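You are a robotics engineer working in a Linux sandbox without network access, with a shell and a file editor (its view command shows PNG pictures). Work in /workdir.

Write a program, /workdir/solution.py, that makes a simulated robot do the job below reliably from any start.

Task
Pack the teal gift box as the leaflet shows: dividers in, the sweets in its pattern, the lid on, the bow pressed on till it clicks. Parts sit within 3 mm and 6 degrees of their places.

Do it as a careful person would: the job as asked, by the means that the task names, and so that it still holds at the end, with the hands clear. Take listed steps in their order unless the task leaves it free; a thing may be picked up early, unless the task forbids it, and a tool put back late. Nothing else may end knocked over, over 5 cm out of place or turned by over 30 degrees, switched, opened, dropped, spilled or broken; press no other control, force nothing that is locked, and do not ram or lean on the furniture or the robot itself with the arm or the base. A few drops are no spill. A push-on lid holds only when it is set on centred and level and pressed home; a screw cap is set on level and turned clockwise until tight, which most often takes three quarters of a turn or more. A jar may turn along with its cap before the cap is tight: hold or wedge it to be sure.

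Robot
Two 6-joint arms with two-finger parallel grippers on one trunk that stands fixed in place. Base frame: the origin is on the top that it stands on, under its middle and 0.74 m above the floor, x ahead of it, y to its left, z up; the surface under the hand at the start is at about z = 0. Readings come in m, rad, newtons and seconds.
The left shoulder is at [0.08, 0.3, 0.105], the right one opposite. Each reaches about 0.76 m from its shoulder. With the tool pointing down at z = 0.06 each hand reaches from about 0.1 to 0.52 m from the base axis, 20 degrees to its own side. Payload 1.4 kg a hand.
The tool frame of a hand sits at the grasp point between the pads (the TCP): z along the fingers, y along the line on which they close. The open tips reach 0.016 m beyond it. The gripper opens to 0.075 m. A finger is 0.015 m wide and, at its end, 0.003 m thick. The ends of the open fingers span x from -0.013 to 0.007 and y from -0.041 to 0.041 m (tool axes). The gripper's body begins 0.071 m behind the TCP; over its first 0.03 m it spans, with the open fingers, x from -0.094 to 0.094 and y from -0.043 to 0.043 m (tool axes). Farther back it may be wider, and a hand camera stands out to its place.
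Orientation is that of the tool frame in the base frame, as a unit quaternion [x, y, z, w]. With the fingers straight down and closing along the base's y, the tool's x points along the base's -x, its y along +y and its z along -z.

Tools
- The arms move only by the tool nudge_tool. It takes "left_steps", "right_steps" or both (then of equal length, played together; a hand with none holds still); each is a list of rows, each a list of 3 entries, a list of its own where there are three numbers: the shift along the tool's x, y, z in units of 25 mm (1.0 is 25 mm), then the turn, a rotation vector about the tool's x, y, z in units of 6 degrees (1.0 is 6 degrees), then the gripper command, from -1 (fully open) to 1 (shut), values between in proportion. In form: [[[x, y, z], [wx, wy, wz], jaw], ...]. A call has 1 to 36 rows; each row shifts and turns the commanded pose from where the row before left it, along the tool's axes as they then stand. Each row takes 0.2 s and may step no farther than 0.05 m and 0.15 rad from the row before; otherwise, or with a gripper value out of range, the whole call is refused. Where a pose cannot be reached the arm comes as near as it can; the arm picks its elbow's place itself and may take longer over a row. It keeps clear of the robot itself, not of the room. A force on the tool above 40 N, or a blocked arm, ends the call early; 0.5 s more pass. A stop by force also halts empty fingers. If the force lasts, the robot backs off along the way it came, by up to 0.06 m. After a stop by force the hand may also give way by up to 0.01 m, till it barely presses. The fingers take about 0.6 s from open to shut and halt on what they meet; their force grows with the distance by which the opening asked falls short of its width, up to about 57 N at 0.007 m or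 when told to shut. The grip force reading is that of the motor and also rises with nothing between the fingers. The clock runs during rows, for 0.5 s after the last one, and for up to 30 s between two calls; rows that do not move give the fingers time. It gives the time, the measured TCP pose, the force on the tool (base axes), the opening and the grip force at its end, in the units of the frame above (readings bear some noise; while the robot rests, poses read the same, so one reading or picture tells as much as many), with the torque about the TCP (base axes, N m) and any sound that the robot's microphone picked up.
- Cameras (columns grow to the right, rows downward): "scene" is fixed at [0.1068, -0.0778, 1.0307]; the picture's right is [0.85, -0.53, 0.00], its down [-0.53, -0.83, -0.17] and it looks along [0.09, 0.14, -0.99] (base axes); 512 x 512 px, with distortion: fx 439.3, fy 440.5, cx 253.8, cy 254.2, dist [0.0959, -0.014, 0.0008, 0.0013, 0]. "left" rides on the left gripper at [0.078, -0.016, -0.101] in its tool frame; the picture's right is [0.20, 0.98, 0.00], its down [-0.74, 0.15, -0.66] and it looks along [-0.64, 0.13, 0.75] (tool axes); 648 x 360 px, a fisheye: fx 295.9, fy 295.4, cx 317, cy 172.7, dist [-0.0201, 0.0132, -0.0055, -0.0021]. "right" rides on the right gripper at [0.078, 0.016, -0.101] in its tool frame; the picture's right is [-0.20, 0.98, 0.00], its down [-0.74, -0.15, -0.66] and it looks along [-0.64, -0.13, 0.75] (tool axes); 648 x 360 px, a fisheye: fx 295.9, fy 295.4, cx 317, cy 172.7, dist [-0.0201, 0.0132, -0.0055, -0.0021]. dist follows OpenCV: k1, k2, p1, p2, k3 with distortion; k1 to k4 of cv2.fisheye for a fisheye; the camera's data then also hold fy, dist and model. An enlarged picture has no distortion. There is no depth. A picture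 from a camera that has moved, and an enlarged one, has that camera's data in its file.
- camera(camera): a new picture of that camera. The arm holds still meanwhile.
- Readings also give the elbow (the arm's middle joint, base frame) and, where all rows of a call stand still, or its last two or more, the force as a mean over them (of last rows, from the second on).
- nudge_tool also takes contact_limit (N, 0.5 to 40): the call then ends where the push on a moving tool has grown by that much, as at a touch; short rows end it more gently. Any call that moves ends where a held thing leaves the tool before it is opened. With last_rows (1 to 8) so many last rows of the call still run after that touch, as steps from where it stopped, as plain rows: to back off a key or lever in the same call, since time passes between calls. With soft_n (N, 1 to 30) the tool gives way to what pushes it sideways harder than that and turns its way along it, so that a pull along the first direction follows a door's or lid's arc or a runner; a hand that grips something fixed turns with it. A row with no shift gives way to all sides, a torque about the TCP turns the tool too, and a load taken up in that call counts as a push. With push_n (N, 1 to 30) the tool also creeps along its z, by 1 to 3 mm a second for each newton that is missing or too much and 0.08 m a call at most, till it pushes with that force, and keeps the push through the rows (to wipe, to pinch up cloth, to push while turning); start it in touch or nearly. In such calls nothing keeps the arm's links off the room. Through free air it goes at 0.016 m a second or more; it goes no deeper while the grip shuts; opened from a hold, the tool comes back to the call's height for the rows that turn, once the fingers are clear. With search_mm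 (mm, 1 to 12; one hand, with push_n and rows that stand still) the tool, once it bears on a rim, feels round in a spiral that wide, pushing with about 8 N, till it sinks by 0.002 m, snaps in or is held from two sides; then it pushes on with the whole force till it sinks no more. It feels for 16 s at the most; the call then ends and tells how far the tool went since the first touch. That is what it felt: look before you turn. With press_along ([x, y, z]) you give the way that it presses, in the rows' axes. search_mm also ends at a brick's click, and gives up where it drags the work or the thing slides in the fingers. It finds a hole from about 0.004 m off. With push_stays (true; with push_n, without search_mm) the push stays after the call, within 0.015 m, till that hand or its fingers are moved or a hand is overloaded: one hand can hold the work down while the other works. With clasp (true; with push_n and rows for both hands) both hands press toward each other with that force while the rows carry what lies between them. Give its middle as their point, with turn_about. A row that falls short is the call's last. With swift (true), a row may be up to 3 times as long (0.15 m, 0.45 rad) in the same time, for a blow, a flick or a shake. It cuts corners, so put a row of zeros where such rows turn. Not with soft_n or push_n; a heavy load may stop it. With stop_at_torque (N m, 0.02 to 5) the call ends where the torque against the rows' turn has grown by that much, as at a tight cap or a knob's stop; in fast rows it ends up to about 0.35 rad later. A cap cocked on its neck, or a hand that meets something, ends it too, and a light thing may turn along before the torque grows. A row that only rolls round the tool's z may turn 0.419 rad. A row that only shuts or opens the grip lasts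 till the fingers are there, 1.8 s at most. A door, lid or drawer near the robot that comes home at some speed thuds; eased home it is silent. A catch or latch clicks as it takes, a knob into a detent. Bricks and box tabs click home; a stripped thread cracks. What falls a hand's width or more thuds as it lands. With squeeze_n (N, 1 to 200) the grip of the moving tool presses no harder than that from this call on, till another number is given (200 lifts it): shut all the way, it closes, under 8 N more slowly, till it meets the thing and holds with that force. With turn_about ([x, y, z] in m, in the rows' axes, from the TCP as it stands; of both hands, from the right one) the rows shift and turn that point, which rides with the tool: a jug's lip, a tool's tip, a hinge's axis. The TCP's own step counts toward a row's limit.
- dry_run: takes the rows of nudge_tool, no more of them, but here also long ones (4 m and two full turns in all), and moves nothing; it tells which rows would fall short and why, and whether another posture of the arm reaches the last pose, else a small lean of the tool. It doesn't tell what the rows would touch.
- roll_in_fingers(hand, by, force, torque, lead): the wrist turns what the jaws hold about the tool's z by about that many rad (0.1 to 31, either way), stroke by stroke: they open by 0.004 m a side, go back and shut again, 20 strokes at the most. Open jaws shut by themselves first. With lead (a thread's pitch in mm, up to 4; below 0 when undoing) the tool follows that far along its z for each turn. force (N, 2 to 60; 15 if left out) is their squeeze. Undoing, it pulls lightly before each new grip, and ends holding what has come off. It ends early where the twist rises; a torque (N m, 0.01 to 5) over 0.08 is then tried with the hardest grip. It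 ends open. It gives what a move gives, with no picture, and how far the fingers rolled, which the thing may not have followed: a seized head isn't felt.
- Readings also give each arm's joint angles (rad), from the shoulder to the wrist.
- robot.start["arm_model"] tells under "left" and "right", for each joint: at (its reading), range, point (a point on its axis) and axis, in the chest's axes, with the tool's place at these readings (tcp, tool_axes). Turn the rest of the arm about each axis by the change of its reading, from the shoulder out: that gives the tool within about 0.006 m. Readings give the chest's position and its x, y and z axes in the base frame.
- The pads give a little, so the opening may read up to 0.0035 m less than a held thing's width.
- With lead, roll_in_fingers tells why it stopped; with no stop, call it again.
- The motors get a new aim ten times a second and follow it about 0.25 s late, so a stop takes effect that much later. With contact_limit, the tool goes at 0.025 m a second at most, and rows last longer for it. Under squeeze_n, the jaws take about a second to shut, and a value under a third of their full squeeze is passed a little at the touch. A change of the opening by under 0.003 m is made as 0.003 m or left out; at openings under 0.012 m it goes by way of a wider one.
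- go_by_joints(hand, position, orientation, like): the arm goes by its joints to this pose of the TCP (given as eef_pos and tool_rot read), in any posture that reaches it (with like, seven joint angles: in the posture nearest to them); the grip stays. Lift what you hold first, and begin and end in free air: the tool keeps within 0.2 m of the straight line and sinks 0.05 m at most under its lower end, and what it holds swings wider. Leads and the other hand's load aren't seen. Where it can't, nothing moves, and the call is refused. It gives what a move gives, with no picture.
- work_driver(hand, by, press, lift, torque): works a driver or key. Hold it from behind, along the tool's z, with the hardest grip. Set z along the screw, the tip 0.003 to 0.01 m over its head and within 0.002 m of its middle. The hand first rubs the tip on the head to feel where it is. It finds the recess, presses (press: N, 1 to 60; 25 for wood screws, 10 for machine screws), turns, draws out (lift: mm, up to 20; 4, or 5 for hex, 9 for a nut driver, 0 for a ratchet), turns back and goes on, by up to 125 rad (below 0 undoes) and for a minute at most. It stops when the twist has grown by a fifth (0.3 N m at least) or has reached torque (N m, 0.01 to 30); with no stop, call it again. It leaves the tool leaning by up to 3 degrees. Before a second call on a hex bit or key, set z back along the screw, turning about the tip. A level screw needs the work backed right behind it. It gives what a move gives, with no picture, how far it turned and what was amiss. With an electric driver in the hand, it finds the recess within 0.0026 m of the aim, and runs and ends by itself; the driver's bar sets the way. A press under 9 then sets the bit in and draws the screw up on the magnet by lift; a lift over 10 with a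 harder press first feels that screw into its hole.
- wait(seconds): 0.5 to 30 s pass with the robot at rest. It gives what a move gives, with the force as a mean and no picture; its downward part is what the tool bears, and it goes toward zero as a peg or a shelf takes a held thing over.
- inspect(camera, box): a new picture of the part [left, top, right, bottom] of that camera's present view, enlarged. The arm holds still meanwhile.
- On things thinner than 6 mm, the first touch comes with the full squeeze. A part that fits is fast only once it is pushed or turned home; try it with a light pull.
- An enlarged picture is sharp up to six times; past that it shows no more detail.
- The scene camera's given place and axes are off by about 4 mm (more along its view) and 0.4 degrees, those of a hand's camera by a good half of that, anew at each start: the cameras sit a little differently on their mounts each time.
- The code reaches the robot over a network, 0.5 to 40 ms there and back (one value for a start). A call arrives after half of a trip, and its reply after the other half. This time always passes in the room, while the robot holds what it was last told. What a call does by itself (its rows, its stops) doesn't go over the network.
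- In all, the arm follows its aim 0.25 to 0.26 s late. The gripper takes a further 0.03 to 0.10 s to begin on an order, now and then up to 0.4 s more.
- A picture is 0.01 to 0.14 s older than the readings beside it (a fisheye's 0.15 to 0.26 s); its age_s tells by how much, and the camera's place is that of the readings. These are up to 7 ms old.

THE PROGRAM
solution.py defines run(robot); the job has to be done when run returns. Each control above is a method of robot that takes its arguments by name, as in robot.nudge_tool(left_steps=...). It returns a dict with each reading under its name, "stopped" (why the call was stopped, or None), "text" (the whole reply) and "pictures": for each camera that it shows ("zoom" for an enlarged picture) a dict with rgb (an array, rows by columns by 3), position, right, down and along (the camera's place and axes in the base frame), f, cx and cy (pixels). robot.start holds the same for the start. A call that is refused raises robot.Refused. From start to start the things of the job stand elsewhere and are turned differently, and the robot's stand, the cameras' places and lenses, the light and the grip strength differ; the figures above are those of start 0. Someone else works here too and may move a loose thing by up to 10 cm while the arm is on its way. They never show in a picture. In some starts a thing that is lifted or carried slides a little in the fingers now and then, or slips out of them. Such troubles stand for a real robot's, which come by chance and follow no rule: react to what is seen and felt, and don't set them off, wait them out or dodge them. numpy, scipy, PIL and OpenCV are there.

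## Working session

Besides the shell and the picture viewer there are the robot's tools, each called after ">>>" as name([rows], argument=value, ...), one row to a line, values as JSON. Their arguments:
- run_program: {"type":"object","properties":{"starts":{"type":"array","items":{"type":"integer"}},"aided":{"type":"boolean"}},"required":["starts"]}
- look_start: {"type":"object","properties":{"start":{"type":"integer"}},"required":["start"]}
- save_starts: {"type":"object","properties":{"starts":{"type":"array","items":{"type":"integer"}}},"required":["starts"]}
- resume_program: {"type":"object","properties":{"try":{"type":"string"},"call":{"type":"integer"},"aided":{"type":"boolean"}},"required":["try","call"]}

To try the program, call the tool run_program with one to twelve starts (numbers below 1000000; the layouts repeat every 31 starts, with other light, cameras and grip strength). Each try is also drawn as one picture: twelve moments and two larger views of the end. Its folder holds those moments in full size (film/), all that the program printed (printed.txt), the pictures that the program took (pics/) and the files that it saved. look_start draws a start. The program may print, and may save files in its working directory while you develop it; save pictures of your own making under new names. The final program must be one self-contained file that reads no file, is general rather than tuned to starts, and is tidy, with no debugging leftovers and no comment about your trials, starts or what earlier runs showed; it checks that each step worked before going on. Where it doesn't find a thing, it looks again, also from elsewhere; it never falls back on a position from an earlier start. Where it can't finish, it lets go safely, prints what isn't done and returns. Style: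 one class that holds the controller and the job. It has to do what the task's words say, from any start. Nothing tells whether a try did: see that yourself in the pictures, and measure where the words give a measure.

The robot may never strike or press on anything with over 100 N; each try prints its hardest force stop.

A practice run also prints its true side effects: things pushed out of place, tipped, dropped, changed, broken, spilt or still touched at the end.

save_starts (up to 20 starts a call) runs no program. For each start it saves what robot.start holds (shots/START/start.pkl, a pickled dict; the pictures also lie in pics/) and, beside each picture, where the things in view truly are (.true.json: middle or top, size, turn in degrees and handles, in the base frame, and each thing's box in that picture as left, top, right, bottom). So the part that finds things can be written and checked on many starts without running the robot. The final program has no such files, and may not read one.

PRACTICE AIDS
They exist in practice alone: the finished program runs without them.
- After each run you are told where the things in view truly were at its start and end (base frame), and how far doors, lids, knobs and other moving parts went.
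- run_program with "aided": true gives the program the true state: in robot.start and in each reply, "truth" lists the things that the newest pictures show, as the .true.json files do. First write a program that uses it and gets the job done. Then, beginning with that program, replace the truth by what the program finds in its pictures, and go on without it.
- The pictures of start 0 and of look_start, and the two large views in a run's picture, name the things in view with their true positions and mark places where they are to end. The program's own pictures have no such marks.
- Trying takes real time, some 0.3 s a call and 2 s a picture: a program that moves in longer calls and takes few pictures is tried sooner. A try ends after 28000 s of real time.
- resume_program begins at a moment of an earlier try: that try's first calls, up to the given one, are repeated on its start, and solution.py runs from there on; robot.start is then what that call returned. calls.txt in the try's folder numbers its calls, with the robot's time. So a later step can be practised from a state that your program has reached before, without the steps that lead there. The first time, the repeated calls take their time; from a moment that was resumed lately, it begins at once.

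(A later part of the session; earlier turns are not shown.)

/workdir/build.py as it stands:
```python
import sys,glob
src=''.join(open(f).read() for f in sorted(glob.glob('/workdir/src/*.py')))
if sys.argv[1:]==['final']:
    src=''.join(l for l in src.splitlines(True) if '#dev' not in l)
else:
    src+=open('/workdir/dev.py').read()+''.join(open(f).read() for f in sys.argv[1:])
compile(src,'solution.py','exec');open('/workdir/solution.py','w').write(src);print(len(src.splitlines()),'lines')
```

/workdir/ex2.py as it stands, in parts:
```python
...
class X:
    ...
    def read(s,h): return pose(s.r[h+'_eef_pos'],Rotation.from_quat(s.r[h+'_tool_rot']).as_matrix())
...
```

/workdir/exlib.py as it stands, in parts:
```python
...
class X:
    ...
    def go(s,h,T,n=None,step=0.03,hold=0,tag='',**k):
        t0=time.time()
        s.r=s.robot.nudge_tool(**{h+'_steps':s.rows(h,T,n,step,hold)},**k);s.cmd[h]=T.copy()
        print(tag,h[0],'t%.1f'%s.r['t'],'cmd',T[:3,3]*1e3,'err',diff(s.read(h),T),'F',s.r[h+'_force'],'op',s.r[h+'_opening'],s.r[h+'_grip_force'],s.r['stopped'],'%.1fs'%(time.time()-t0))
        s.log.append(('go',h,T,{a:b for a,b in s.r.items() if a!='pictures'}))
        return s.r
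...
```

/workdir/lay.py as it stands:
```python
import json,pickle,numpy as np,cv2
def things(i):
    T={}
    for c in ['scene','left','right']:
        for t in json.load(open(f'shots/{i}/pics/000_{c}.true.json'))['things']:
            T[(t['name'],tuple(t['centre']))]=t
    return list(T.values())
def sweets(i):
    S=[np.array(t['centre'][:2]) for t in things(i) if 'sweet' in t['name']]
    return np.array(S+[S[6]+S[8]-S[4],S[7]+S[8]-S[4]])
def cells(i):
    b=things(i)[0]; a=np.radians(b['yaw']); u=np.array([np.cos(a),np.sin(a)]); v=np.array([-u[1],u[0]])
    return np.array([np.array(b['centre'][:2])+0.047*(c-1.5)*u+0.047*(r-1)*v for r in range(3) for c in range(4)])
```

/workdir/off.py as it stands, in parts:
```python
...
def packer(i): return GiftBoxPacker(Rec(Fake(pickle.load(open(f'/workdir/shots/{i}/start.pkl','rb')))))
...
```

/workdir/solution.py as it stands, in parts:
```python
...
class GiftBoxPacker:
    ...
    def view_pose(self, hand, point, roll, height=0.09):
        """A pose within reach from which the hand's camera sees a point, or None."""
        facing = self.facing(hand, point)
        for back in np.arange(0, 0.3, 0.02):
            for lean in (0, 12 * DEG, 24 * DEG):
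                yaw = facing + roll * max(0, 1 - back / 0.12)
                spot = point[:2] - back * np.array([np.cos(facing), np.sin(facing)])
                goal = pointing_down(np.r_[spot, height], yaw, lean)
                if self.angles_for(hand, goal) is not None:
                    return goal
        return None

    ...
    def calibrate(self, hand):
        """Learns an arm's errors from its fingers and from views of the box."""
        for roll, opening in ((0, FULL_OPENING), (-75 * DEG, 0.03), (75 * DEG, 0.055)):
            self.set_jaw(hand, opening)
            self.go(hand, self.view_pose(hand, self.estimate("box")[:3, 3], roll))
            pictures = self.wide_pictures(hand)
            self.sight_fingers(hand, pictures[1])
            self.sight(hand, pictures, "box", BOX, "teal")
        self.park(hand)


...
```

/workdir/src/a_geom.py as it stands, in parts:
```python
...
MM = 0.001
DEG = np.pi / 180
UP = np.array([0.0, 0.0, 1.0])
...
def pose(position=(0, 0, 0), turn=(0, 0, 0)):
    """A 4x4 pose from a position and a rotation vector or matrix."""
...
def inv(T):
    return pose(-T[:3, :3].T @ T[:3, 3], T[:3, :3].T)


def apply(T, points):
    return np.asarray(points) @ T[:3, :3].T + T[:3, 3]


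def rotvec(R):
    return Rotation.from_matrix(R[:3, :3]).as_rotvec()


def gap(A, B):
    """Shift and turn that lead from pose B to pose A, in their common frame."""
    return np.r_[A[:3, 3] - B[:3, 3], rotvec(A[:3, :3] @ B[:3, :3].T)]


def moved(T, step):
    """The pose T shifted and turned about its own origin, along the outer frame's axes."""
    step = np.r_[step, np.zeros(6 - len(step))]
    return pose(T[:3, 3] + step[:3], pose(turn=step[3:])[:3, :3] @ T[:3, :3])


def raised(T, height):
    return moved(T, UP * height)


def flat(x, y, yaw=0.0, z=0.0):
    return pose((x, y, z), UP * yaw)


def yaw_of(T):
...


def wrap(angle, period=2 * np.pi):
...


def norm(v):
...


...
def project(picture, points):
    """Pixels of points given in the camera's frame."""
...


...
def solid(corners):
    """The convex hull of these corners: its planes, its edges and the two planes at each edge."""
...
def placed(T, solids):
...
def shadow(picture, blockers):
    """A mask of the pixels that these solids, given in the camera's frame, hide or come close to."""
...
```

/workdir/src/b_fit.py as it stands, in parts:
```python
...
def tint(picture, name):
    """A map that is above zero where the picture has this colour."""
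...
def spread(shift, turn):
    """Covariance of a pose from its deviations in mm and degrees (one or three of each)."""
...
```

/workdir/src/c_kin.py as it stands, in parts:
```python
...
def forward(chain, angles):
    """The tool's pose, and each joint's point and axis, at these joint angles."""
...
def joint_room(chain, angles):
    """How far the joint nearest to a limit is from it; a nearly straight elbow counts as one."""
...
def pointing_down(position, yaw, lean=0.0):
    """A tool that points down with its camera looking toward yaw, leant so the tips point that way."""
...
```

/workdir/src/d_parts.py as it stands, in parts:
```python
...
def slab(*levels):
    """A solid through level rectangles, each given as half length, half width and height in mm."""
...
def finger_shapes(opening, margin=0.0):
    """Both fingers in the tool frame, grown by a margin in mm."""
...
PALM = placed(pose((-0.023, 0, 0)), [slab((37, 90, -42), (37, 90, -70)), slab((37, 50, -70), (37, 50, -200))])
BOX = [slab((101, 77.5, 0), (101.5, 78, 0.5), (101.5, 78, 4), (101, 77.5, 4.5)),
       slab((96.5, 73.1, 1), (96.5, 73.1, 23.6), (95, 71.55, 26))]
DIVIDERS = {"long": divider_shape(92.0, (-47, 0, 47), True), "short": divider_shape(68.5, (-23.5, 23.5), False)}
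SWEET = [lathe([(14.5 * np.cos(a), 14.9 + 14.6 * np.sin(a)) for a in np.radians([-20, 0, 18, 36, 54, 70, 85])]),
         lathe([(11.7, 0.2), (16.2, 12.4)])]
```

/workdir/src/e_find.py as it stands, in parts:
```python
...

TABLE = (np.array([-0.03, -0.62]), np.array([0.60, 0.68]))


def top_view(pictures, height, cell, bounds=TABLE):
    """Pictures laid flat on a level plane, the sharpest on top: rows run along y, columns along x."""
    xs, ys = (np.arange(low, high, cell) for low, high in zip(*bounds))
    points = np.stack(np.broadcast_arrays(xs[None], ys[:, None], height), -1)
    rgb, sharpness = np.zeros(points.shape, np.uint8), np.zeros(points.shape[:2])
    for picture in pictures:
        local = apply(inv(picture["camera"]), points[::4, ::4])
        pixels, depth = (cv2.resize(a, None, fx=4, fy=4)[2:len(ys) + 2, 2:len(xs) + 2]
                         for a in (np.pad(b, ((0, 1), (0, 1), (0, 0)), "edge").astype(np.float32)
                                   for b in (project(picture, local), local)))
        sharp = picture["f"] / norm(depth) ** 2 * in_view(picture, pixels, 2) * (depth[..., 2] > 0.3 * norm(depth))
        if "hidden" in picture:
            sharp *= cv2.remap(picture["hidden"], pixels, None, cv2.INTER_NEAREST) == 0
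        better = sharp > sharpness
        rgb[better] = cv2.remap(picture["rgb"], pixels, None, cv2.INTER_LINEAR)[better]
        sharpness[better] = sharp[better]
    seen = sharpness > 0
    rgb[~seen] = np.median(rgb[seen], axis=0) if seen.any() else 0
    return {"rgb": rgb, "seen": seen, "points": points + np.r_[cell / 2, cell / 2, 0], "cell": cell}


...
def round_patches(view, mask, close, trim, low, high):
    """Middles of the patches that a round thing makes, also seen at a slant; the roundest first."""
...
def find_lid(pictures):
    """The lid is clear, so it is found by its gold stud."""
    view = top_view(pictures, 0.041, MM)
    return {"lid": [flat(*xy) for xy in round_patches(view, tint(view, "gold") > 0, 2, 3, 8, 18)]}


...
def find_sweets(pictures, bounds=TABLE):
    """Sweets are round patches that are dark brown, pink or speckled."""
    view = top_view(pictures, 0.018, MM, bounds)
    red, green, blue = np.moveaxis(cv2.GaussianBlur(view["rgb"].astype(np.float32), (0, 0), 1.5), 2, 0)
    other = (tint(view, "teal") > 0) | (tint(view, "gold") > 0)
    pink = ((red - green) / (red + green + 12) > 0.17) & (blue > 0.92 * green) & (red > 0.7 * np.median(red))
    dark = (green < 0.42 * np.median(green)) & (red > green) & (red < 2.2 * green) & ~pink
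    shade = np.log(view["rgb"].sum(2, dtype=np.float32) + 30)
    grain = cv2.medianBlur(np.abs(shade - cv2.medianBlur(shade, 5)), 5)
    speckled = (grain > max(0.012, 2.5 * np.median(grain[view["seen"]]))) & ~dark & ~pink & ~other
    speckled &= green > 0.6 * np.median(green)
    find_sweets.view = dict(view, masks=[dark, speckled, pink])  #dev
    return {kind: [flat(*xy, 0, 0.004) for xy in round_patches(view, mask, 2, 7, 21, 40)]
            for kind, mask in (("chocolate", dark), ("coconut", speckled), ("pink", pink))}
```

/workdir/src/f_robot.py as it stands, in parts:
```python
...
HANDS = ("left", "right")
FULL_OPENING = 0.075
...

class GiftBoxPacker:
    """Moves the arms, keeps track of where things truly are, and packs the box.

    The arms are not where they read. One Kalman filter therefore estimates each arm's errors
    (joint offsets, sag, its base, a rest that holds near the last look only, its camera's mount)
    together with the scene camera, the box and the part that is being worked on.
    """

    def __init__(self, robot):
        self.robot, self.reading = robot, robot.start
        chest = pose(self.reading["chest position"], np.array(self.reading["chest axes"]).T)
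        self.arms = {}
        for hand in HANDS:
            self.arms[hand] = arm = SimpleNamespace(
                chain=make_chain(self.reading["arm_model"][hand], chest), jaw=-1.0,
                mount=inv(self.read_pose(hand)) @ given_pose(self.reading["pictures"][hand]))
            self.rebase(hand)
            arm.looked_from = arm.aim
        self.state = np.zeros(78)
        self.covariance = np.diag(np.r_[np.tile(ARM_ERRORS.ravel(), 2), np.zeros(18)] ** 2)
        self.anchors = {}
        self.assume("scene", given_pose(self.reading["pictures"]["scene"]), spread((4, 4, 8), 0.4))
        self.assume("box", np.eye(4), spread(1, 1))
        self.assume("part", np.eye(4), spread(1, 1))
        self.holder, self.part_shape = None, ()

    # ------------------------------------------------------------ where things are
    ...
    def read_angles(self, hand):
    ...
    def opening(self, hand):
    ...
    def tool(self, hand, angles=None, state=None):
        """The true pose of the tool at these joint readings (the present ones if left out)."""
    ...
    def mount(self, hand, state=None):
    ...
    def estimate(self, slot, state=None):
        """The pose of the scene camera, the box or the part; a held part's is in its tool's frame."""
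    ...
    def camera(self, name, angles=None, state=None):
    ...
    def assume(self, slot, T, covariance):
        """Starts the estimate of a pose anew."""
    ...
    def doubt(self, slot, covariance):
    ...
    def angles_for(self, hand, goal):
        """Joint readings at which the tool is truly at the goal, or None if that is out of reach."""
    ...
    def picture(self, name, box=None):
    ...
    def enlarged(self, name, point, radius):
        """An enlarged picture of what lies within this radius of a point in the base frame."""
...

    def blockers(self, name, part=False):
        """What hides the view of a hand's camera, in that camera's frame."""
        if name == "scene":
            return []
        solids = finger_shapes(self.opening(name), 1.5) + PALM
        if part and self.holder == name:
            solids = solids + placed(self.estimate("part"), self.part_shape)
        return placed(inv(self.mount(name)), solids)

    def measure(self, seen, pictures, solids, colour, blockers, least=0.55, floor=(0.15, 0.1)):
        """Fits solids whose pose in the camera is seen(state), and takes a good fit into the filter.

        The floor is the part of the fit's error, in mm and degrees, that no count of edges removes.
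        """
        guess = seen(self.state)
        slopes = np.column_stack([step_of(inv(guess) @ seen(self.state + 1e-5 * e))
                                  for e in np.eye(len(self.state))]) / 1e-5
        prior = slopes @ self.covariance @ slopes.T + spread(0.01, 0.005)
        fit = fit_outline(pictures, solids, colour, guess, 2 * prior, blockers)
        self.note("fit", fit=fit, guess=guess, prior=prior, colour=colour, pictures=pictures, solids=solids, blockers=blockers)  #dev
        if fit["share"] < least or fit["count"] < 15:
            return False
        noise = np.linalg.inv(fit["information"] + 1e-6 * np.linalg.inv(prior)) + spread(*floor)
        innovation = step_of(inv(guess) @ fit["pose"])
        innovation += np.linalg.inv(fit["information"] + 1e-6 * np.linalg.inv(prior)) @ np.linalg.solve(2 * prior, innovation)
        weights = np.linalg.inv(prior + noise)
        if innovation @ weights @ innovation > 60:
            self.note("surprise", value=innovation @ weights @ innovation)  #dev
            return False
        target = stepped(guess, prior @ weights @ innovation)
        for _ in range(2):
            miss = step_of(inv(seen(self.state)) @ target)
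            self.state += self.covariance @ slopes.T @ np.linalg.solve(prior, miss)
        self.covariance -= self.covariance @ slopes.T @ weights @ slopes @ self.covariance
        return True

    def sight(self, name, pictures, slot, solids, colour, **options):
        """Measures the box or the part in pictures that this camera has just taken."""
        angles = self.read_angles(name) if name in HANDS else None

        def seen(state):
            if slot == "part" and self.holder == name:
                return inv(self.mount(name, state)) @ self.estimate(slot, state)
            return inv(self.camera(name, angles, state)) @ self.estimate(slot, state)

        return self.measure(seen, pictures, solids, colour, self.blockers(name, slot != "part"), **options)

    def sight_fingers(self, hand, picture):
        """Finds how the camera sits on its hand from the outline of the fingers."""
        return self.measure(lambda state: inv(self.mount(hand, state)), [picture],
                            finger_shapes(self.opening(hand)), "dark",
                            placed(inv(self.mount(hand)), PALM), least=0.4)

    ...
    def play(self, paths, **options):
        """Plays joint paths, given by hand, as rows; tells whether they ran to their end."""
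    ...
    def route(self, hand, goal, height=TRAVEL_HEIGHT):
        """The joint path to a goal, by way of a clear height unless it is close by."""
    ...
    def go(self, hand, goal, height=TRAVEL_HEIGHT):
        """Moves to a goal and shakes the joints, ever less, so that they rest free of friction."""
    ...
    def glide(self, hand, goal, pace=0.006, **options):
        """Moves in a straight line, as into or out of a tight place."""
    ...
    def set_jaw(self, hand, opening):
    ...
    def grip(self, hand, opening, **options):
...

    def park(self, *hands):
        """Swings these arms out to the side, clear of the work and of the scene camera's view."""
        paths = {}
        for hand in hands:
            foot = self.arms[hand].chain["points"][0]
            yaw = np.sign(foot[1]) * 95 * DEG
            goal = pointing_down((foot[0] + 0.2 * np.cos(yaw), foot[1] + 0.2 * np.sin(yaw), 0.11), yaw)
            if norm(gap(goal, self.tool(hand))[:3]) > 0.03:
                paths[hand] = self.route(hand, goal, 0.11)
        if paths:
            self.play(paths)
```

View /workdir/v/a.jpg

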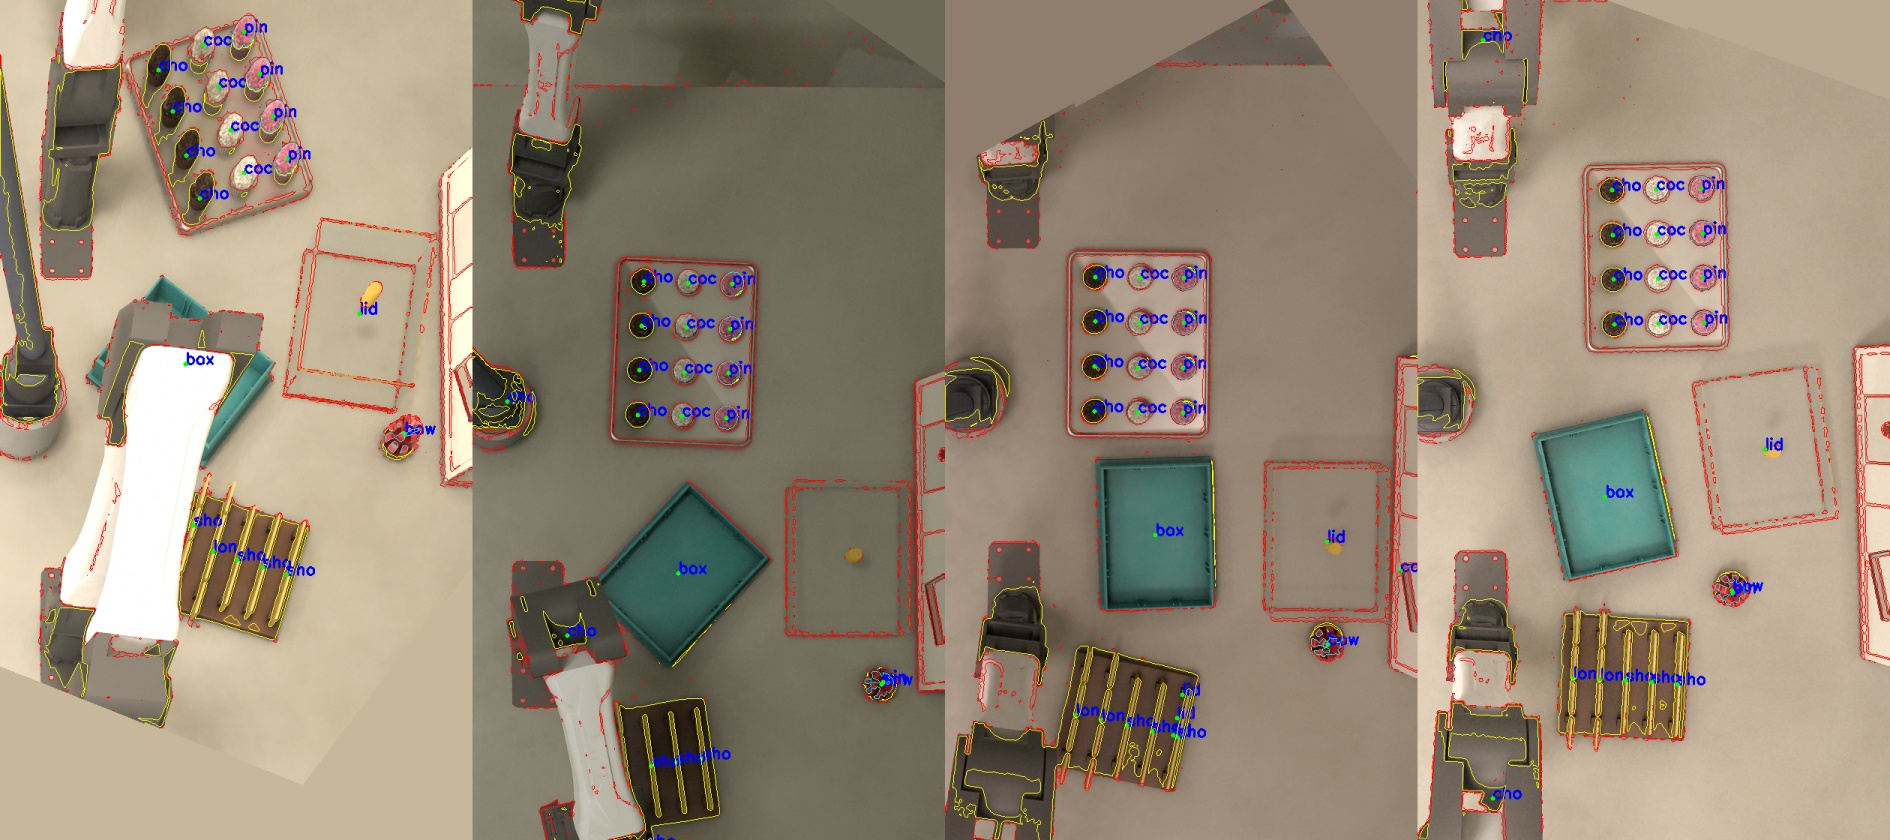

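```bash
cd /workdir; python - <<'E'
s=open('/workdir/src/e_find.py').read()
s=s.replace('''round_patches(view, tint(view, "gold") > 0, 2, 3, 8, 18)''','''round_patches(view, tint(view, "gold") > 0, 3, 1, 10, 25)''')
s=s.replace('''    pink = ((red - green) / (red + green + 12) > 0.17) & (blue > 0.92 * green) & (red > 0.7 * np.median(red))
''','''    pink = ((red - green) / (red + green + 12) > 0.17) & (blue > np.maximum(0.92 * green, 0.36 * red))
    pink &= red > 0.7 * np.median(red)
''')
s=s.replace("np.array([-0.03, -0.62]), np.array([0.60, 0.68])","np.array([0.0, -0.62]), np.array([0.60, 0.68])")
open('/workdir/src/e_find.py','w').write(s)

s=open('/workdir/src/d_parts.py').read()
s+='''CAMERA_HOUSING = placed(pose((0.07, 0, 0)), [slab((25, 35, -87), (25, 35, -130))])
BOX_WALLS = [placed(flat(x * MM, y * MM), [slab((a, b, 0), (a, b, 26))])[0]
             for x, y, a, b in ((94.5, 0, 2, 73), (-94.5, 0, 2, 73), (0, 71, 96.5, 2), (0, -71, 96.5, 2))]
POLE = [slab((50, 50, 0), (50, 50, 90))]
FINGER_TIP = 0.0158
FLOOR = 0.004
PITCH = 0.047
PATTERN = ["CKPC", "KPPK", "CPKC"]
FLAVOURS = {"C": "chocolate", "K": "coconut", "P": "pink"}


def sweet_kind(flavour):
    cells = [flat((column - 1.5) * PITCH, (1 - row) * PITCH, 0, FLOOR) for row, letters in enumerate(PATTERN)
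             for column, letter in enumerate(letters) if FLAVOURS[letter] == flavour]
    return SimpleNamespace(
        name=flavour, shape=SWEET, colour="rough", finder=find_sweets, places=cells, turns=(12, 4),
        grasp=(0, 11), width=29.5, opening=48, parting=36, squeeze=4, top=29.5, entry=26, radius=0.0,
        found_within=spread((5, 5, 0.4), 0.1), slides_within=spread((1.5, 0.3, 1.5), 1))


def divider_kind(name, half, offset, places):
    return SimpleNamespace(
        name=name, shape=DIVIDERS[name], colour="gold", finder=find_dividers, places=places, turns=(2, 2),
        grasp=(-offset, 7), width=3, opening=24, parting=16, squeeze=200, top=18, entry=27, radius=half,
        found_within=spread((6, 5, 0.4), (1, 0.3, 2)), slides_within=spread((2, 0.3, 2), (0.7, 2, 0.5)))
'''
open('/workdir/src/d_parts.py','w').write(s)
s=open('/workdir/src/e_find.py').read()
s+='''

STEPS = [divider_kind("long", 0.092, 35, [flat(0, side * PITCH / 2, 0, FLOOR) for side in (-1, 1)]),
         divider_kind("short", 0.068, 9, [flat(k * PITCH, 0, np.pi / 2, FLOOR) for k in (0, -1, 1)]),
         sweet_kind("chocolate"), sweet_kind("coconut"), sweet_kind("pink")]
'''
open('/workdir/src/e_find.py','w').write(s)

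s=open('/workdir/src/f_robot.py').read()
a=s.index('    def park(self')
s=s[:a]+'''    def park(self, *hands, swing=55 * DEG):
        """Folds these arms in and swings them outward by this much, clear of the work."""
        paths = {}
        for hand in hands:
            foot = self.arms[hand].chain["points"][0]
            yaw = np.sign(foot[1]) * swing
            goal = pointing_down((foot[0] + 0.14 * np.cos(yaw), foot[1] + 0.14 * np.sin(yaw), 0.11), yaw)
            if norm(gap(goal, self.tool(hand))[:3]) > 0.03:
                paths[hand] = self.route(hand, goal, 0.11)
        if paths:
            self.play(paths)
'''
a=s.index('    def blockers(');b=s.index('    def measure(')
s=s[:a]+'''    def arm_shapes(self, hand):
        """Rough solids round an arm and its hand, in the base frame."""
        T, joints, _ = forward(self.arms[hand].chain, self.read_angles(hand))
        cube = np.array(list(itertools.product((-0.038, 0.038), repeat=3)))
        return ([solid(np.r_[a + cube, b + cube]) for a, b in zip(joints, joints[1:])]
                + placed(T, finger_shapes(self.opening(hand), 10) + PALM + CAMERA_HOUSING))

    def blockers(self, name):
        """What of the robot hides a camera's view, in that camera's frame."""
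        if name == "scene":
            return placed(inv(self.camera(name)), POLE + self.arm_shapes("left") + self.arm_shapes("right"))
        return placed(inv(self.mount(name)), finger_shapes(self.opening(name), 1.5) + PALM)

'''+s[b:]
a=s.index('    def sight(');b=s.index('    def sight_fingers(')
s=s[:a]+'''    def sight(self, name, pictures, slot, solids, colour, in_box=(), **options):
        """Measures the box or the part in pictures that this camera has just taken.

        Solids that stand in the box, given in its frame, are known to hide what is behind them.
        """
        angles = self.read_angles(name) if name in HANDS else None

        def seen(state, slot=slot):
            if slot == "part" and self.holder == name:
                return inv(self.mount(name, state)) @ self.estimate(slot, state)
            return inv(self.camera(name, angles, state)) @ self.estimate(slot, state)

        blockers = self.blockers(name) + placed(seen(self.state, "box"), in_box)
        if slot == "box" and self.holder == name:
            blockers += placed(seen(self.state, "part"), self.kind.shape)
        return self.measure(seen, pictures, solids, colour, blockers, **options)

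'''+s[b:]
s=s.replace('''        self.holder, self.part_shape = None, ()
''','''        self.holder, self.kind = None, None
        self.views, self.packed = [], []
''')
s=s.replace(" ** 1:",":")
open('/workdir/src/f_robot.py','w').write(s)
E
cat > src/g_job.py <<'E'

    # ------------------------------------------------------------ finding things

    def view_pose(self, hand, point, roll=0.0, height=0.09, nearest=0.0):
        """A pose within reach from which the hand's camera sees a point, or None."""
        facing = self.facing(hand, point)
        for back in np.arange(nearest, 0.3, 0.02):
            for lean in (0, 12 * DEG, 24 * DEG):
                yaw = facing + roll * max(0, 1 - back / 0.12)
                spot = point[:2] - back * np.array([np.cos(facing), np.sin(facing)])
                goal = pointing_down(np.r_[spot, height], yaw, lean)
                if self.strain(hand, goal, 0) < np.inf:
                    return goal
        return None

    def masked(self, name, picture):
        picture["hidden"] = shadow(picture, self.blockers(name))
        return picture

    def scene_views(self, swing):
        """Enlarged pictures of the whole table, with the arms swung aside."""
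        self.park(*HANDS, swing=swing)
        lens = self.robot.start["pictures"]["scene"]
        table = np.stack(np.meshgrid(np.linspace(0.08, 0.52, 12), np.linspace(-0.52, 0.58, 28), 0), -1)
        pixels = project(lens, apply(inv(self.camera("scene")), table.reshape(-1, 3)))
        size = int(0.36 * lens["rgb"].shape[0])
        corners = itertools.product(np.linspace(0, lens["rgb"].shape[0] - size, 3).astype(int), repeat=2)
        return [self.masked("scene", self.picture("scene", np.r_[corner, np.add(corner, size)].tolist()))
                for corner in corners if (np.abs(pixels - corner - size / 2).max(1) < 0.42 * size).any()]

    def hand_views(self):
        """Pictures of the table that the free hands take from several places."""
        views = []
        for hand in (hand for hand in HANDS if hand != self.holder):
            self.park(*HANDS)
            self.set_jaw(hand, FULL_OPENING)
            foot = self.arms[hand].chain["points"][0]
            for radius, facing, yaw in ((0.15, 35, 60), (0.3, 15, 55), (0.3, 0, 0), (0.32, -35, -20),
                                        (0.33, -55, -55), (0.17, -45, -45), (0.15, 0, 0)):
                facing, yaw = np.sign(foot[1]) * DEG * np.array([facing, yaw])
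                spot = foot[:2] + radius * np.array([np.cos(facing), np.sin(facing)])
                if self.go(hand, pointing_down(np.r_[spot, 0.135], yaw), 0.135):
                    views.append(self.masked(hand, self.picture(hand)))
        self.park(*HANDS)
        return views

    def search(self, finder, enough):
        """Runs a finder on ever more thorough looks over the table, till what it finds is enough."""
        found = finder(self.views) if self.views else None
        for look in range(3 * (found is None or not enough(found))):
            self.views = (self.hand_views() if look == 2 else
                          self.views[:look and None] + self.scene_views((55 * DEG, -35 * DEG)[look]))
            found = finder(self.views)
            self.note("search", look=look, found={k: len(v) for k, v in found.items()})  #dev
            if enough(found):
                break
        return found

    def locate_box(self):
        """Finds the box anew, wherever it is, and keeps its ends as they were."""
        found = self.search(find_box, lambda found: found["box"])["box"]
        if not found:
            raise Unfinished("the box is not to be found")
        T = flat(*found[0][:2, 3], yaw_of(self.estimate("box")) + wrap(
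            yaw_of(found[0]) - yaw_of(self.estimate("box")), np.pi))
        self.assume("box", T, spread((10, 10, 0.3), (0.05, 0.05, 3)))
        self.sight("scene", [self.enlarged("scene", T[:3, 3], 0.16)], "box", BOX, "teal", least=0.4)

    def wide_pictures(self, hand):
        return [self.picture(hand), self.picture(hand, [144, 0, 504, 360])]

    def sight_box(self, hand, pictures):
        """Measures the box; if it is not quite where it was, then once more with more doubt."""
        inside = [s for kind, place in self.packed if kind.colour == "rough" for s in placed(place, SWEET)]
        for shift, turn in ((0.2, 0.1), (6, 3)):
            self.doubt("box", spread((shift, shift, 0), (0, 0, turn)))
            if self.sight(hand, pictures, "box", BOX, "teal", inside):
                return True
        return False

    def calibrate(self, hand):
        """Learns an arm's errors from its fingers and from views of the box."""
        views = [(0, FULL_OPENING), (-75 * DEG, 0.03), (75 * DEG, 0.055)]
        for _ in range(6):
            self.park(*set(HANDS) - {hand})
            self.set_jaw(hand, views[0][1])
            self.go(hand, self.view_pose(hand, self.estimate("box")[:3, 3], views[0][0]))
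            pictures = self.wide_pictures(hand)
            self.sight_fingers(hand, pictures[1])
            if not self.sight_box(hand, pictures):
                self.views = []
                self.locate_box()
            elif views.pop(0) and not views:
                return

    # ------------------------------------------------------------ planning

    def strain(self, hand, T, clearance):
        """How awkward it is to hold the tool at a pose and this far above it; infinite if it cannot be."""
        chain = self.arms[hand].chain
        roll = abs(wrap(yaw_of(T) + np.pi - self.facing(hand, T[:3, 3])))
        from_pole = norm(apply(T, HAND_CORNERS)[:, :2]).min()
        if roll > 2.3 or from_pole < 0.045 or norm(T[:2, 3] - chain["points"][0, :2]) > 0.62:
            return np.inf
        room = min(joint_room(chain, self.angles_for(hand, raised(T, h))) for h in {0, clearance})
        return np.inf if room < 0.06 else 6 * max(0, 0.25 - room) + 0.1 * roll + 20 * max(0, 0.07 - from_pole)

    def easiest(self, hand, T, turns, grasp, clearance):
        """Among the turned poses that are alike for a part, the easiest to reach, with its strain."""
        facing = self.facing(hand, T[:3, 3])
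        options = sorted((T @ flat(0, 0, 2 * np.pi * k / turns) for k in range(turns)),
                         key=lambda option: abs(wrap(yaw_of(option) - facing)))
        return min(((self.strain(hand, option @ grasp, clearance), option) for option in options[:3]),
                   key=lambda pair: pair[0])

    def plan(self, kind, sources, goals):
        """For each source and goal, the easiest way to carry the part from the one to the other."""
        ways = [[SimpleNamespace(cost=np.inf) for _ in goals] for _ in sources]
        for lean, hand in itertools.product(np.radians([0, 10, 19, 27]), HANDS):
            tips = pointing_down((kind.grasp[0] * MM, 0, kind.grasp[1] * MM), 0, lean)
            grasp = tips @ pose((0, 0, -FINGER_TIP))
            if max(way.cost for row in ways for way in row) < 1.5 * lean:
                break
            picks = [self.easiest(hand, T, kind.turns[0], grasp, 0.04) for T in sources]
            puts = [self.easiest(hand, T, kind.turns[1], grasp, 0.04) for T in goals]
            for (i, pick), (j, put) in itertools.product(enumerate(picks), enumerate(puts)):
                cost = pick[0] + put[0] + 1.5 * lean
                if cost < ways[i][j].cost:
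                    ways[i][j] = SimpleNamespace(cost=cost, hand=hand, grasp=grasp, source=pick[1], goal=put[1])
        return ways

    # ------------------------------------------------------------ taking and placing

    def settle(self, hand, aim, hover, look, tolerance):
        """Hovers over the pose that aim gives, looking and correcting till the tool is right above it."""
        back = 0.022 * flat(0, 0, yaw_of(aim()))[:3, 0]
        for attempt in range(6):
            goal = raised(aim(), hover)
            if not (attempt == 0 and self.go(hand, moved(goal, back + 0.012 * UP)) or self.go(hand, goal)):
                return False
            if not look(attempt):
                return False
            miss = gap(raised(aim(), hover), self.tool(hand))
            error = norm(miss[:2]) + self.kind.radius * norm(miss[3:]) + 0.2 * abs(miss[2])
            self.note("settle", miss=np.r_[miss[:3] * 1e3, miss[3:] / DEG], error=error * 1e3)  #dev
            if error < tolerance * (1 + 0.2 * attempt):
                return True
        return False

    def close_pictures(self, hand, part):
        """A picture of a part at this pose: a wide one of a large part, an enlarged one of a small part."""
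        if self.kind.radius:
            return [self.picture(hand, [144, 0, 504, 360])]
        return [self.enlarged(hand, apply(part, UP * self.kind.top * MM / 2), 0.045)]

    def contents(self):
        return BOX_WALLS + [s for kind, place in self.packed for s in placed(place, kind.shape)]

    def sight_part(self, hand, pictures=None):
        part = self.estimate("part") if self.holder is None else self.tool(hand) @ self.estimate("part")
        return self.sight(hand, pictures or self.close_pictures(hand, part), "part", self.kind.shape,
                          self.kind.colour, self.contents(), least=0.45)

    def take(self, way):
        """Picks the part up; tells whether it is in the hand."""
        hand, kind = way.hand, self.kind
        self.park(*set(HANDS) - {hand})
        self.assume("part", way.source, kind.found_within)
        self.set_jaw(hand, kind.opening * MM)

        def aim():
            return self.estimate("part") @ way.grasp

        hover = (kind.top - kind.grasp[1] + 8) * MM
        if not self.settle(hand, aim, hover, lambda attempt: self.sight_part(hand), 1.8 * MM):
            return False
        self.glide(hand, aim())
        self.note("down", miss=gap(aim(), self.tool(hand))[:3] * 1e3, part=self.estimate("part"), F=self.reading[hand + "_force"])  #dev
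        self.grip(hand, 0, squeeze_n=kind.squeeze)
        held = inv(self.tool(hand)) @ self.estimate("part")
        tilt = rotvec(held @ way.grasp)[1]
        self.assume("part", pose(held[:3, 3] * (1, 0, 1), (pose(turn=(0, tilt, 0)) @ inv(way.grasp))[:3, :3]),
                    kind.slides_within / 9)
        self.holder = hand
        self.note("grip", opening=self.opening(hand) * 1e3, F=self.reading[hand + "_grip_force"], held=self.estimate("part") @ way.grasp)  #dev
        self.glide(hand, raised(self.tool(hand, self.arms[hand].aim), 0.025))
        return True

    def put(self, way, place):
        """Sets the held part down at a place that is given in the box's frame."""
        hand, kind = way.hand, self.kind

        def aim():
            return self.estimate("box") @ place @ inv(self.estimate("part"))

        def look(attempt):
            pictures = self.wide_pictures(hand)
            self.doubt("part", kind.slides_within / (1 + 8 * bool(attempt)))
            return self.sight_box(hand, pictures) and self.sight_part(hand, pictures[1:] if kind.radius else None)

        if not self.settle(hand, aim, kind.entry * MM, look, 1.0 * MM):
            return False
        self.note("held", held=self.estimate("part") @ way.grasp, opening=self.opening(hand) * 1e3)  #dev
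        self.glide(hand, raised(aim(), -0.5 * MM), 0.004)
        self.note("down", miss=gap(aim(), self.tool(hand))[:3] * 1e3, F=self.reading[hand + "_force"], text=self.reading["text"].split("\n")[-1][:150])  #dev
        self.release(hand)
        return True

    def release(self, hand):
        """Lets go and draws the hand straight up; the part is then looked for where it was left."""
        self.assume("part", self.tool(hand) @ self.estimate("part"), spread(1.5, 1.0))
        self.holder = None
        self.grip(hand, self.kind.parting * MM, squeeze_n=200)
        self.glide(hand, raised(self.tool(hand, self.arms[hand].aim), 0.03))

    def check(self, hand, place):
        """How far the part that was just set down is from its place, in the box's frame."""
        self.set_jaw(hand, 0.06)
        self.go(hand, self.tool(hand))
        pictures = self.wide_pictures(hand)
        if not self.kind.radius:
            self.assume("part", flat(*self.estimate("part")[:2, 3], 0, FLOOR), spread((2, 2, 0.3), 0.1))
        if self.sight_box(hand, pictures) and self.sight_part(hand, pictures[1:] if self.kind.radius else None):
            return gap(inv(self.estimate("box")) @ self.estimate("part"), place)
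        return None

    def pack_all(self, kind):
        self.kind = kind
        sources = self.search(kind.finder, lambda found: len(found[kind.name]) >= len(kind.places))[kind.name]
        places = list(kind.places)
        while places:
            ways = self.plan(kind, sources, [self.estimate("box") @ place for place in places])
            costs = np.minimum([[way.cost for way in row] for row in ways], 100)
            i, j = min(zip(*optimize.linear_sum_assignment(costs)), key=lambda pair: pair[1])
            way, place = ways[i][j], inv(self.estimate("box")) @ ways[i][j].goal
            self.note("plan", kind=kind.name, hand=way.hand, cost=way.cost, grasp=way.grasp, source=way.source, place=place)  #dev
            if not (self.take(way) and self.put(way, place)):
                raise Unfinished("failed")
            miss = self.check(way.hand, place)
            self.note("check", miss=None if miss is None else np.r_[miss[:3] * 1e3, miss[3:] / DEG])  #dev
            self.packed.append((kind, place))
            sources.pop(i), places.pop(j)

    def pack(self):
        self.locate_box()
        for hand in HANDS[::-1]:
            self.calibrate(hand)
        for kind in STEPS:
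            self.pack_all(kind)
        self.park(*HANDS)
E
python - <<'E'
s=open('/workdir/src/f_robot.py').read()
s=s.replace('''class GiftBoxPacker:''','''class Unfinished(Exception):
    """The job cannot be finished."""


class GiftBoxPacker:''')
open('/workdir/src/f_robot.py','w').write(s)
s=open('/workdir/src/d_parts.py').read()
s=s.replace('''BOX_WALLS =''','''HAND_CORNERS = np.concatenate([s["corners"] for s in PALM + CAMERA_HOUSING])
BOX_WALLS =''')
open('/workdir/src/d_parts.py','w').write(s)
E
python build.py
cat > t14.py <<'E'
exec(open('off.py').read())
import lay,time
for i in range(31):
    P=packer(i);T=lay.things(i);b=T[0];B=flat(*b['centre'][:2],b['yaw']*DEG);S=lay.sweets(i);out=[];t=time.time()
    for n,kind in enumerate(STEPS):
        if n<2: src=[flat(*t['centre'][:2],t['yaw']*DEG,.008) for t in T if kind.name in t['name']]
        else: src=[flat(*s,0,.004) for s in S[4*n-8:4*n-4]]
        W=P.plan(kind,src,[B@p for p in kind.places]);C=np.minimum([[w.cost for w in r] for r in W],100)
        out.append(' '.join(W[a][c].hand[0]+'%.0f'%(np.arcsin(W[a][c].grasp[0,2])/DEG) if C[a,c]<100 else 'XX' for a,c in zip(*optimize.linear_sum_assignment(C))))
    print(i,np.round(B[:2,3]*1e3),b['yaw'],' | '.join(out),'%.0fs'%(time.time()-t))
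E
python t14.py
```

```text
1261 lines
0 [160.  69.] 81.0 l0 l0 | l0 l0 l0 | r10 r0 r10 r10 | r0 r0 r0 r10 | r0 r0 r0 r0 2s
1 [172.  81.] -95.0 l0 l0 | l0 l0 l0 | r10 r0 r0 r19 | r19 r0 r0 r0 | r0 r0 r0 r0 1s
2 [213.  71.] -168.0 l0 l0 | l0 l0 l0 | r19 r0 r10 r0 | r10 r0 r10 r0 | r10 r0 r0 r10 1s
3 [180. -86.] 17.0 l0 l0 | l0 l0 l10 | r0 r0 r0 r0 | r0 r0 r0 r0 | r10 r10 r10 r10 1s
4 [249. 219.] 133.0 l0 l0 | l0 l0 l0 | l0 l0 l10 l19 | l0 l10 l10 r19 | l0 l10 l19 l27 3s
5 [237. -17.] -142.0 l0 l0 | l0 l0 l0 | r0 r0 r0 r10 | r0 r0 r0 r0 | r0 r0 r10 r10 1s
6 [232. -31.] -105.0 l0 l0 | l0 l0 l0 | r0 r0 r0 r0 | r0 r0 r0 r0 | r0 r0 r0 r0 1s
7 [228. 124.] 77.0 l0 l0 | l0 l0 l0 | l10 l19 r0 r0 | l19 r19 r0 r0 | r19 r10 r0 r19 2s
8 [203.  21.] 174.0 l0 l0 | l0 l0 l0 | r10 r0 r0 r0 | r0 r0 r0 r0 | r0 r0 r0 r0 1s
9 [208.  85.] 104.0 l0 l0 | l0 l0 l0 | l19 r0 r0 r10 | r19 r0 r0 r10 | r10 r0 r10 r0 2s
10 [208. 238.] -93.0 l0 l0 | l0 l0 l0 | l0 l0 l10 r19 | l0 l10 l10 r19 | l10 l10 l19 r27 2s
11 [265. -41.] -82.0 l0 l0 | l0 l0 l10 | r0 r10 r0 r0 | r0 r0 r0 r0 | r0 r0 r0 r0 1s
12 [250. 240.] -50.0 l0 l0 | l0 l0 l0 | l0 l0 l10 l19 | l10 l10 l19 l27 | l10 l19 l27 r27 3s
13 [277.  -6.] -95.0 l0 l0 | l0 l0 l0 | r0 r10 r0 r0 | r0 r10 r0 r10 | r0 r0 r0 r0 1s
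14 [279. 274.] -92.0 l0 l0 | l0 l0 l0 | l0 l0 l0 l0 | l0 l0 l0 l10 | l0 l0 l10 l10 1s
15 [252. 186.] 88.0 l0 l0 | l0 l0 l0 | l0 l0 l10 r10 | l0 l0 l10 r10 | l0 l10 l10 r19 2s
16 [218.   9.] 2.0 l0 l0 | l0 l0 l0 | r0 r10 r0 r0 | r0 r0 r0 r0 | r0 r0 r0 r0 1s
17 [183.  46.] 169.0 l0 l0 | l0 l0 l10 | r0 r0 r0 r10 | r0 r0 r0 r0 | r0 r0 r0 r0 1s
18 [238. 276.] -172.0 l0 l0 | l0 l0 l0 | l0 l0 l10 l19 | l0 l10 l19 l27 | l0 l10 l19 l27 2s
19 [246. 337.] 89.0 l0 l0 | l0 l0 l0 | l0 l0 l0 l0 | l0 l0 l0 l0 | l0 l0 l0 l0 1s
20 [256. 162.] 169.0 l0 l0 | l0 l0 l0 | l10 l19 r10 r19 | l10 l19 r10 r19 | l10 l19 r10 r19 3s
21 [162. -65.] 98.0 l0 l0 | l0 l0 l0 | r0 r0 r0 r0 | r0 r0 r0 r0 | r0 r0 r0 r0 1s
22 [214. -61.] 38.0 l0 l0 | l0 l0 l0 | r0 r0 r0 r0 | r0 r0 r0 r0 | r0 r0 r0 r0 1s
23 [244.  12.] -178.0 l0 l0 | l0 l0 l0 | r0 r0 r10 r0 | r0 r0 r0 r0 | r10 r10 r10 r10 1s
24 [223. 212.] 99.0 l0 l0 | l0 l0 l0 | l0 l10 l19 r10 | l10 l19 r19 r19 | l19 l27 r27 r27 3s
25 [285. 126.] 92.0 l0 l0 | l0 l0 l0 | l10 l19 r10 r0 | l10 l19 r10 r10 | l10 r19 r10 r19 3s
26 [206.  -9.] -3.0 l0 l0 | l0 l0 l0 | r0 r0 r0 r0 | r0 r0 r0 r0 | r0 r0 r0 r0 1s
27 [186.  97.] -178.0 l0 l0 | l0 l0 l0 | r10 r19 r0 r0 | r10 r10 r0 r10 | r10 r0 r0 r19 2s
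28 [256. -59.] -2.0 l0 l0 | l0 l0 l10 | r0 r0 r0 r0 | r0 r0 r0 r0 | r0 r0 r0 r0 1s
29 [214.  49.] -85.0 l0 l0 | l0 l0 l0 | r19 r0 r0 r0 | r10 r0 r10 r0 | r0 r0 r0 r0 1s
30 [245. 221.] -165.0 l0 l0 | l0 l0 l0 | l0 l0 l10 r19 | l0 l10 l19 r27 | l10 l19 l27 r27 3s
```

>>> run_program(starts=[31,38])

```text
start 31: the program ran to its end; ended at 431 s after 233 calls; force stops 0; side effects: none; picture: runs/013_start31/film.png
truly, at the start (base frame, m): teal gift box middle [0.16, 0.069, 0.013], turned 81.0 degrees; long divider middle [0.168, 0.349, 0.017], turned -69.0 degrees; long divider middle [0.201, 0.362, 0.017], turned -69.0 degrees; short divider middle [0.234, 0.375, 0.017], turned -69.0 degrees; short divider middle [0.266, 0.387, 0.017], turned -69.0 degrees; short divider middle [0.299, 0.4, 0.017], turned -69.0 degrees; chocolate sweet middle [0.179, -0.108, 0.019], turned -86.0 degrees; chocolate sweet middle [0.183, -0.168, 0.019], turned -49.0 degrees; chocolate sweet middle [0.187, -0.228, 0.019], turned -12.0 degrees; chocolate sweet middle [0.192, -0.288, 0.019], turned 25.0 degrees; coconut sweet middle [0.239, -0.104, 0.019], turned -49.0 degrees; coconut sweet middle [0.243, -0.164, 0.019], turned -12.0 degrees; coconut sweet middle [0.247, -0.223, 0.019], turned 25.0 degrees; coconut sweet middle [0.252, -0.283, 0.019], turned 62.0 degrees; pink sweet middle [0.299, -0.099, 0.019], turned -12.0 degrees; pink sweet middle [0.303, -0.159, 0.019], turned 25.0 degrees
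truly, at the end (base frame, m): teal gift box middle [0.159, 0.069, 0.013], turned 81.0 degrees; long divider middle [0.182, 0.065, 0.014], turned 81.0 degrees; long divider middle [0.136, 0.073, 0.014], turned 81.0 degrees; short divider middle [0.166, 0.115, 0.014], turned 171.0 degrees; short divider middle [0.159, 0.069, 0.014], turned 171.0 degrees; short divider middle [0.297, 0.398, 0.017], turned -69.0 degrees; chocolate sweet middle [0.179, -0.108, 0.019], turned -86.0 degrees; chocolate sweet middle [0.183, -0.168, 0.019], turned -49.0 degrees; chocolate sweet middle [0.187, -0.228, 0.019], turned -12.0 degrees; chocolate sweet middle [0.192, -0.288, 0.019], turned 25.0 degrees; coconut sweet middle [0.239, -0.104, 0.019], turned -49.0 degrees; coconut sweet middle [0.243, -0.164, 0.019], turned -12.0 degrees; coconut sweet middle [0.247, -0.223, 0.019], turned 25.0 degrees; coconut sweet middle [0.252, -0.283, 0.019], turned 62.0 degrees; pink sweet middle [0.299, -0.099, 0.019], turned -12.0 degrees; pink sweet middle [0.303, -0.159, 0.019], turned 25.0 degrees
Traceback (most recent call last):
  File "solution.py", line 1256, in run
    p=GiftBoxPacker(rec);(experiment if 'experiment' in globals() else GiftBoxPacker.pack)(p)
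                         ~~~~~~~~~~~~~~~~~~~~~~~~~~~~~~~~~~~~~~~~~~~~~~~~~~~~~~~~~~~~~~~~~^^^
  File "solution.py", line 1222, in pack
    self.pack_all(kind)
    ~~~~~~~~~~~~~^^^^^^
  File "solution.py", line 1205, in pack_all
    ways = self.plan(kind, sources, [self.estimate("box") @ place for place in places])
  File "solution.py", line 1095, in plan
    if max(way.cost for row in ways for way in row) < 1.5 * lean:
       ~~~^^^^^^^^^^^^^^^^^^^^^^^^^^^^^^^^^^^^^^^^^
ValueError: max() iterable argument is empty

real 387 s cpu 18

start 38: the program ran to its end; ended at 290 s after 142 calls; force stops 0; side effects: gift short3 is still touched; picture: runs/013_start38/film.png
truly, at the start (base frame, m): teal gift box middle [0.228, 0.124, 0.013], turned 77.0 degrees; long divider middle [0.184, 0.367, 0.017], turned -87.0 degrees; long divider middle [0.219, 0.369, 0.017], turned -87.0 degrees; short divider middle [0.253, 0.371, 0.017], turned -87.0 degrees; short divider middle [0.288, 0.373, 0.017], turned -87.0 degrees; short divider middle [0.323, 0.375, 0.017], turned -87.0 degrees; chocolate sweet middle [0.239, -0.107, 0.019], turned -91.0 degrees; chocolate sweet middle [0.238, -0.167, 0.019], turned -54.0 degrees; chocolate sweet middle [0.237, -0.227, 0.019], turned -17.0 degrees; chocolate sweet middle [0.236, -0.287, 0.019], turned 20.0 degrees; coconut sweet middle [0.299, -0.108, 0.019], turned -54.0 degrees; coconut sweet middle [0.298, -0.168, 0.019], turned -17.0 degrees; coconut sweet middle [0.297, -0.228, 0.019], turned 20.0 degrees; coconut sweet middle [0.296, -0.288, 0.019], turned 57.0 degrees; pink sweet middle [0.359, -0.109, 0.019], turned -17.0 degrees; pink sweet middle [0.358, -0.169, 0.019], turned 20.0 degrees
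truly, at the end (base frame, m): teal gift box middle [0.228, 0.123, 0.013], turned 77.0 degrees; long divider middle [0.205, 0.128, 0.014], turned 77.0 degrees; long divider middle [0.251, 0.118, 0.014], turned 77.0 degrees; short divider middle [0.254, 0.371, 0.017], turned -86.0 degrees; short divider middle [0.288, 0.373, 0.017], turned -86.0 degrees; short divider middle [0.209, 0.13, 0.054], turned 168.0 degrees; chocolate sweet middle [0.239, -0.107, 0.019], turned -91.0 degrees; chocolate sweet middle [0.238, -0.167, 0.019], turned -54.0 degrees; chocolate sweet middle [0.237, -0.227, 0.019], turned -17.0 degrees; chocolate sweet middle [0.236, -0.287, 0.019], turned 20.0 degrees; coconut sweet middle [0.299, -0.108, 0.019], turned -54.0 degrees; coconut sweet middle [0.298, -0.168, 0.019], turned -17.0 degrees; coconut sweet middle [0.297, -0.228, 0.019], turned 20.0 degrees; coconut sweet middle [0.296, -0.288, 0.019], turned 57.0 degrees; pink sweet middle [0.359, -0.109, 0.019], turned -17.0 degrees; pink sweet middle [0.358, -0.169, 0.019], turned 20.0 degrees
Traceback (most recent call last):
  File "solution.py", line 1256, in run
    p=GiftBoxPacker(rec);(experiment if 'experiment' in globals() else GiftBoxPacker.pack)(p)
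                         ~~~~~~~~~~~~~~~~~~~~~~~~~~~~~~~~~~~~~~~~~~~~~~~~~~~~~~~~~~~~~~~~~^^^
  File "solution.py", line 1222, in pack
    self.pack_all(kind)
    ~~~~~~~~~~~~~^^^^^^
  File "solution.py", line 1211, in pack_all
    raise Unfinished("failed")
<run_path>.Unfinished: failed

real 244 s cpu 11
```

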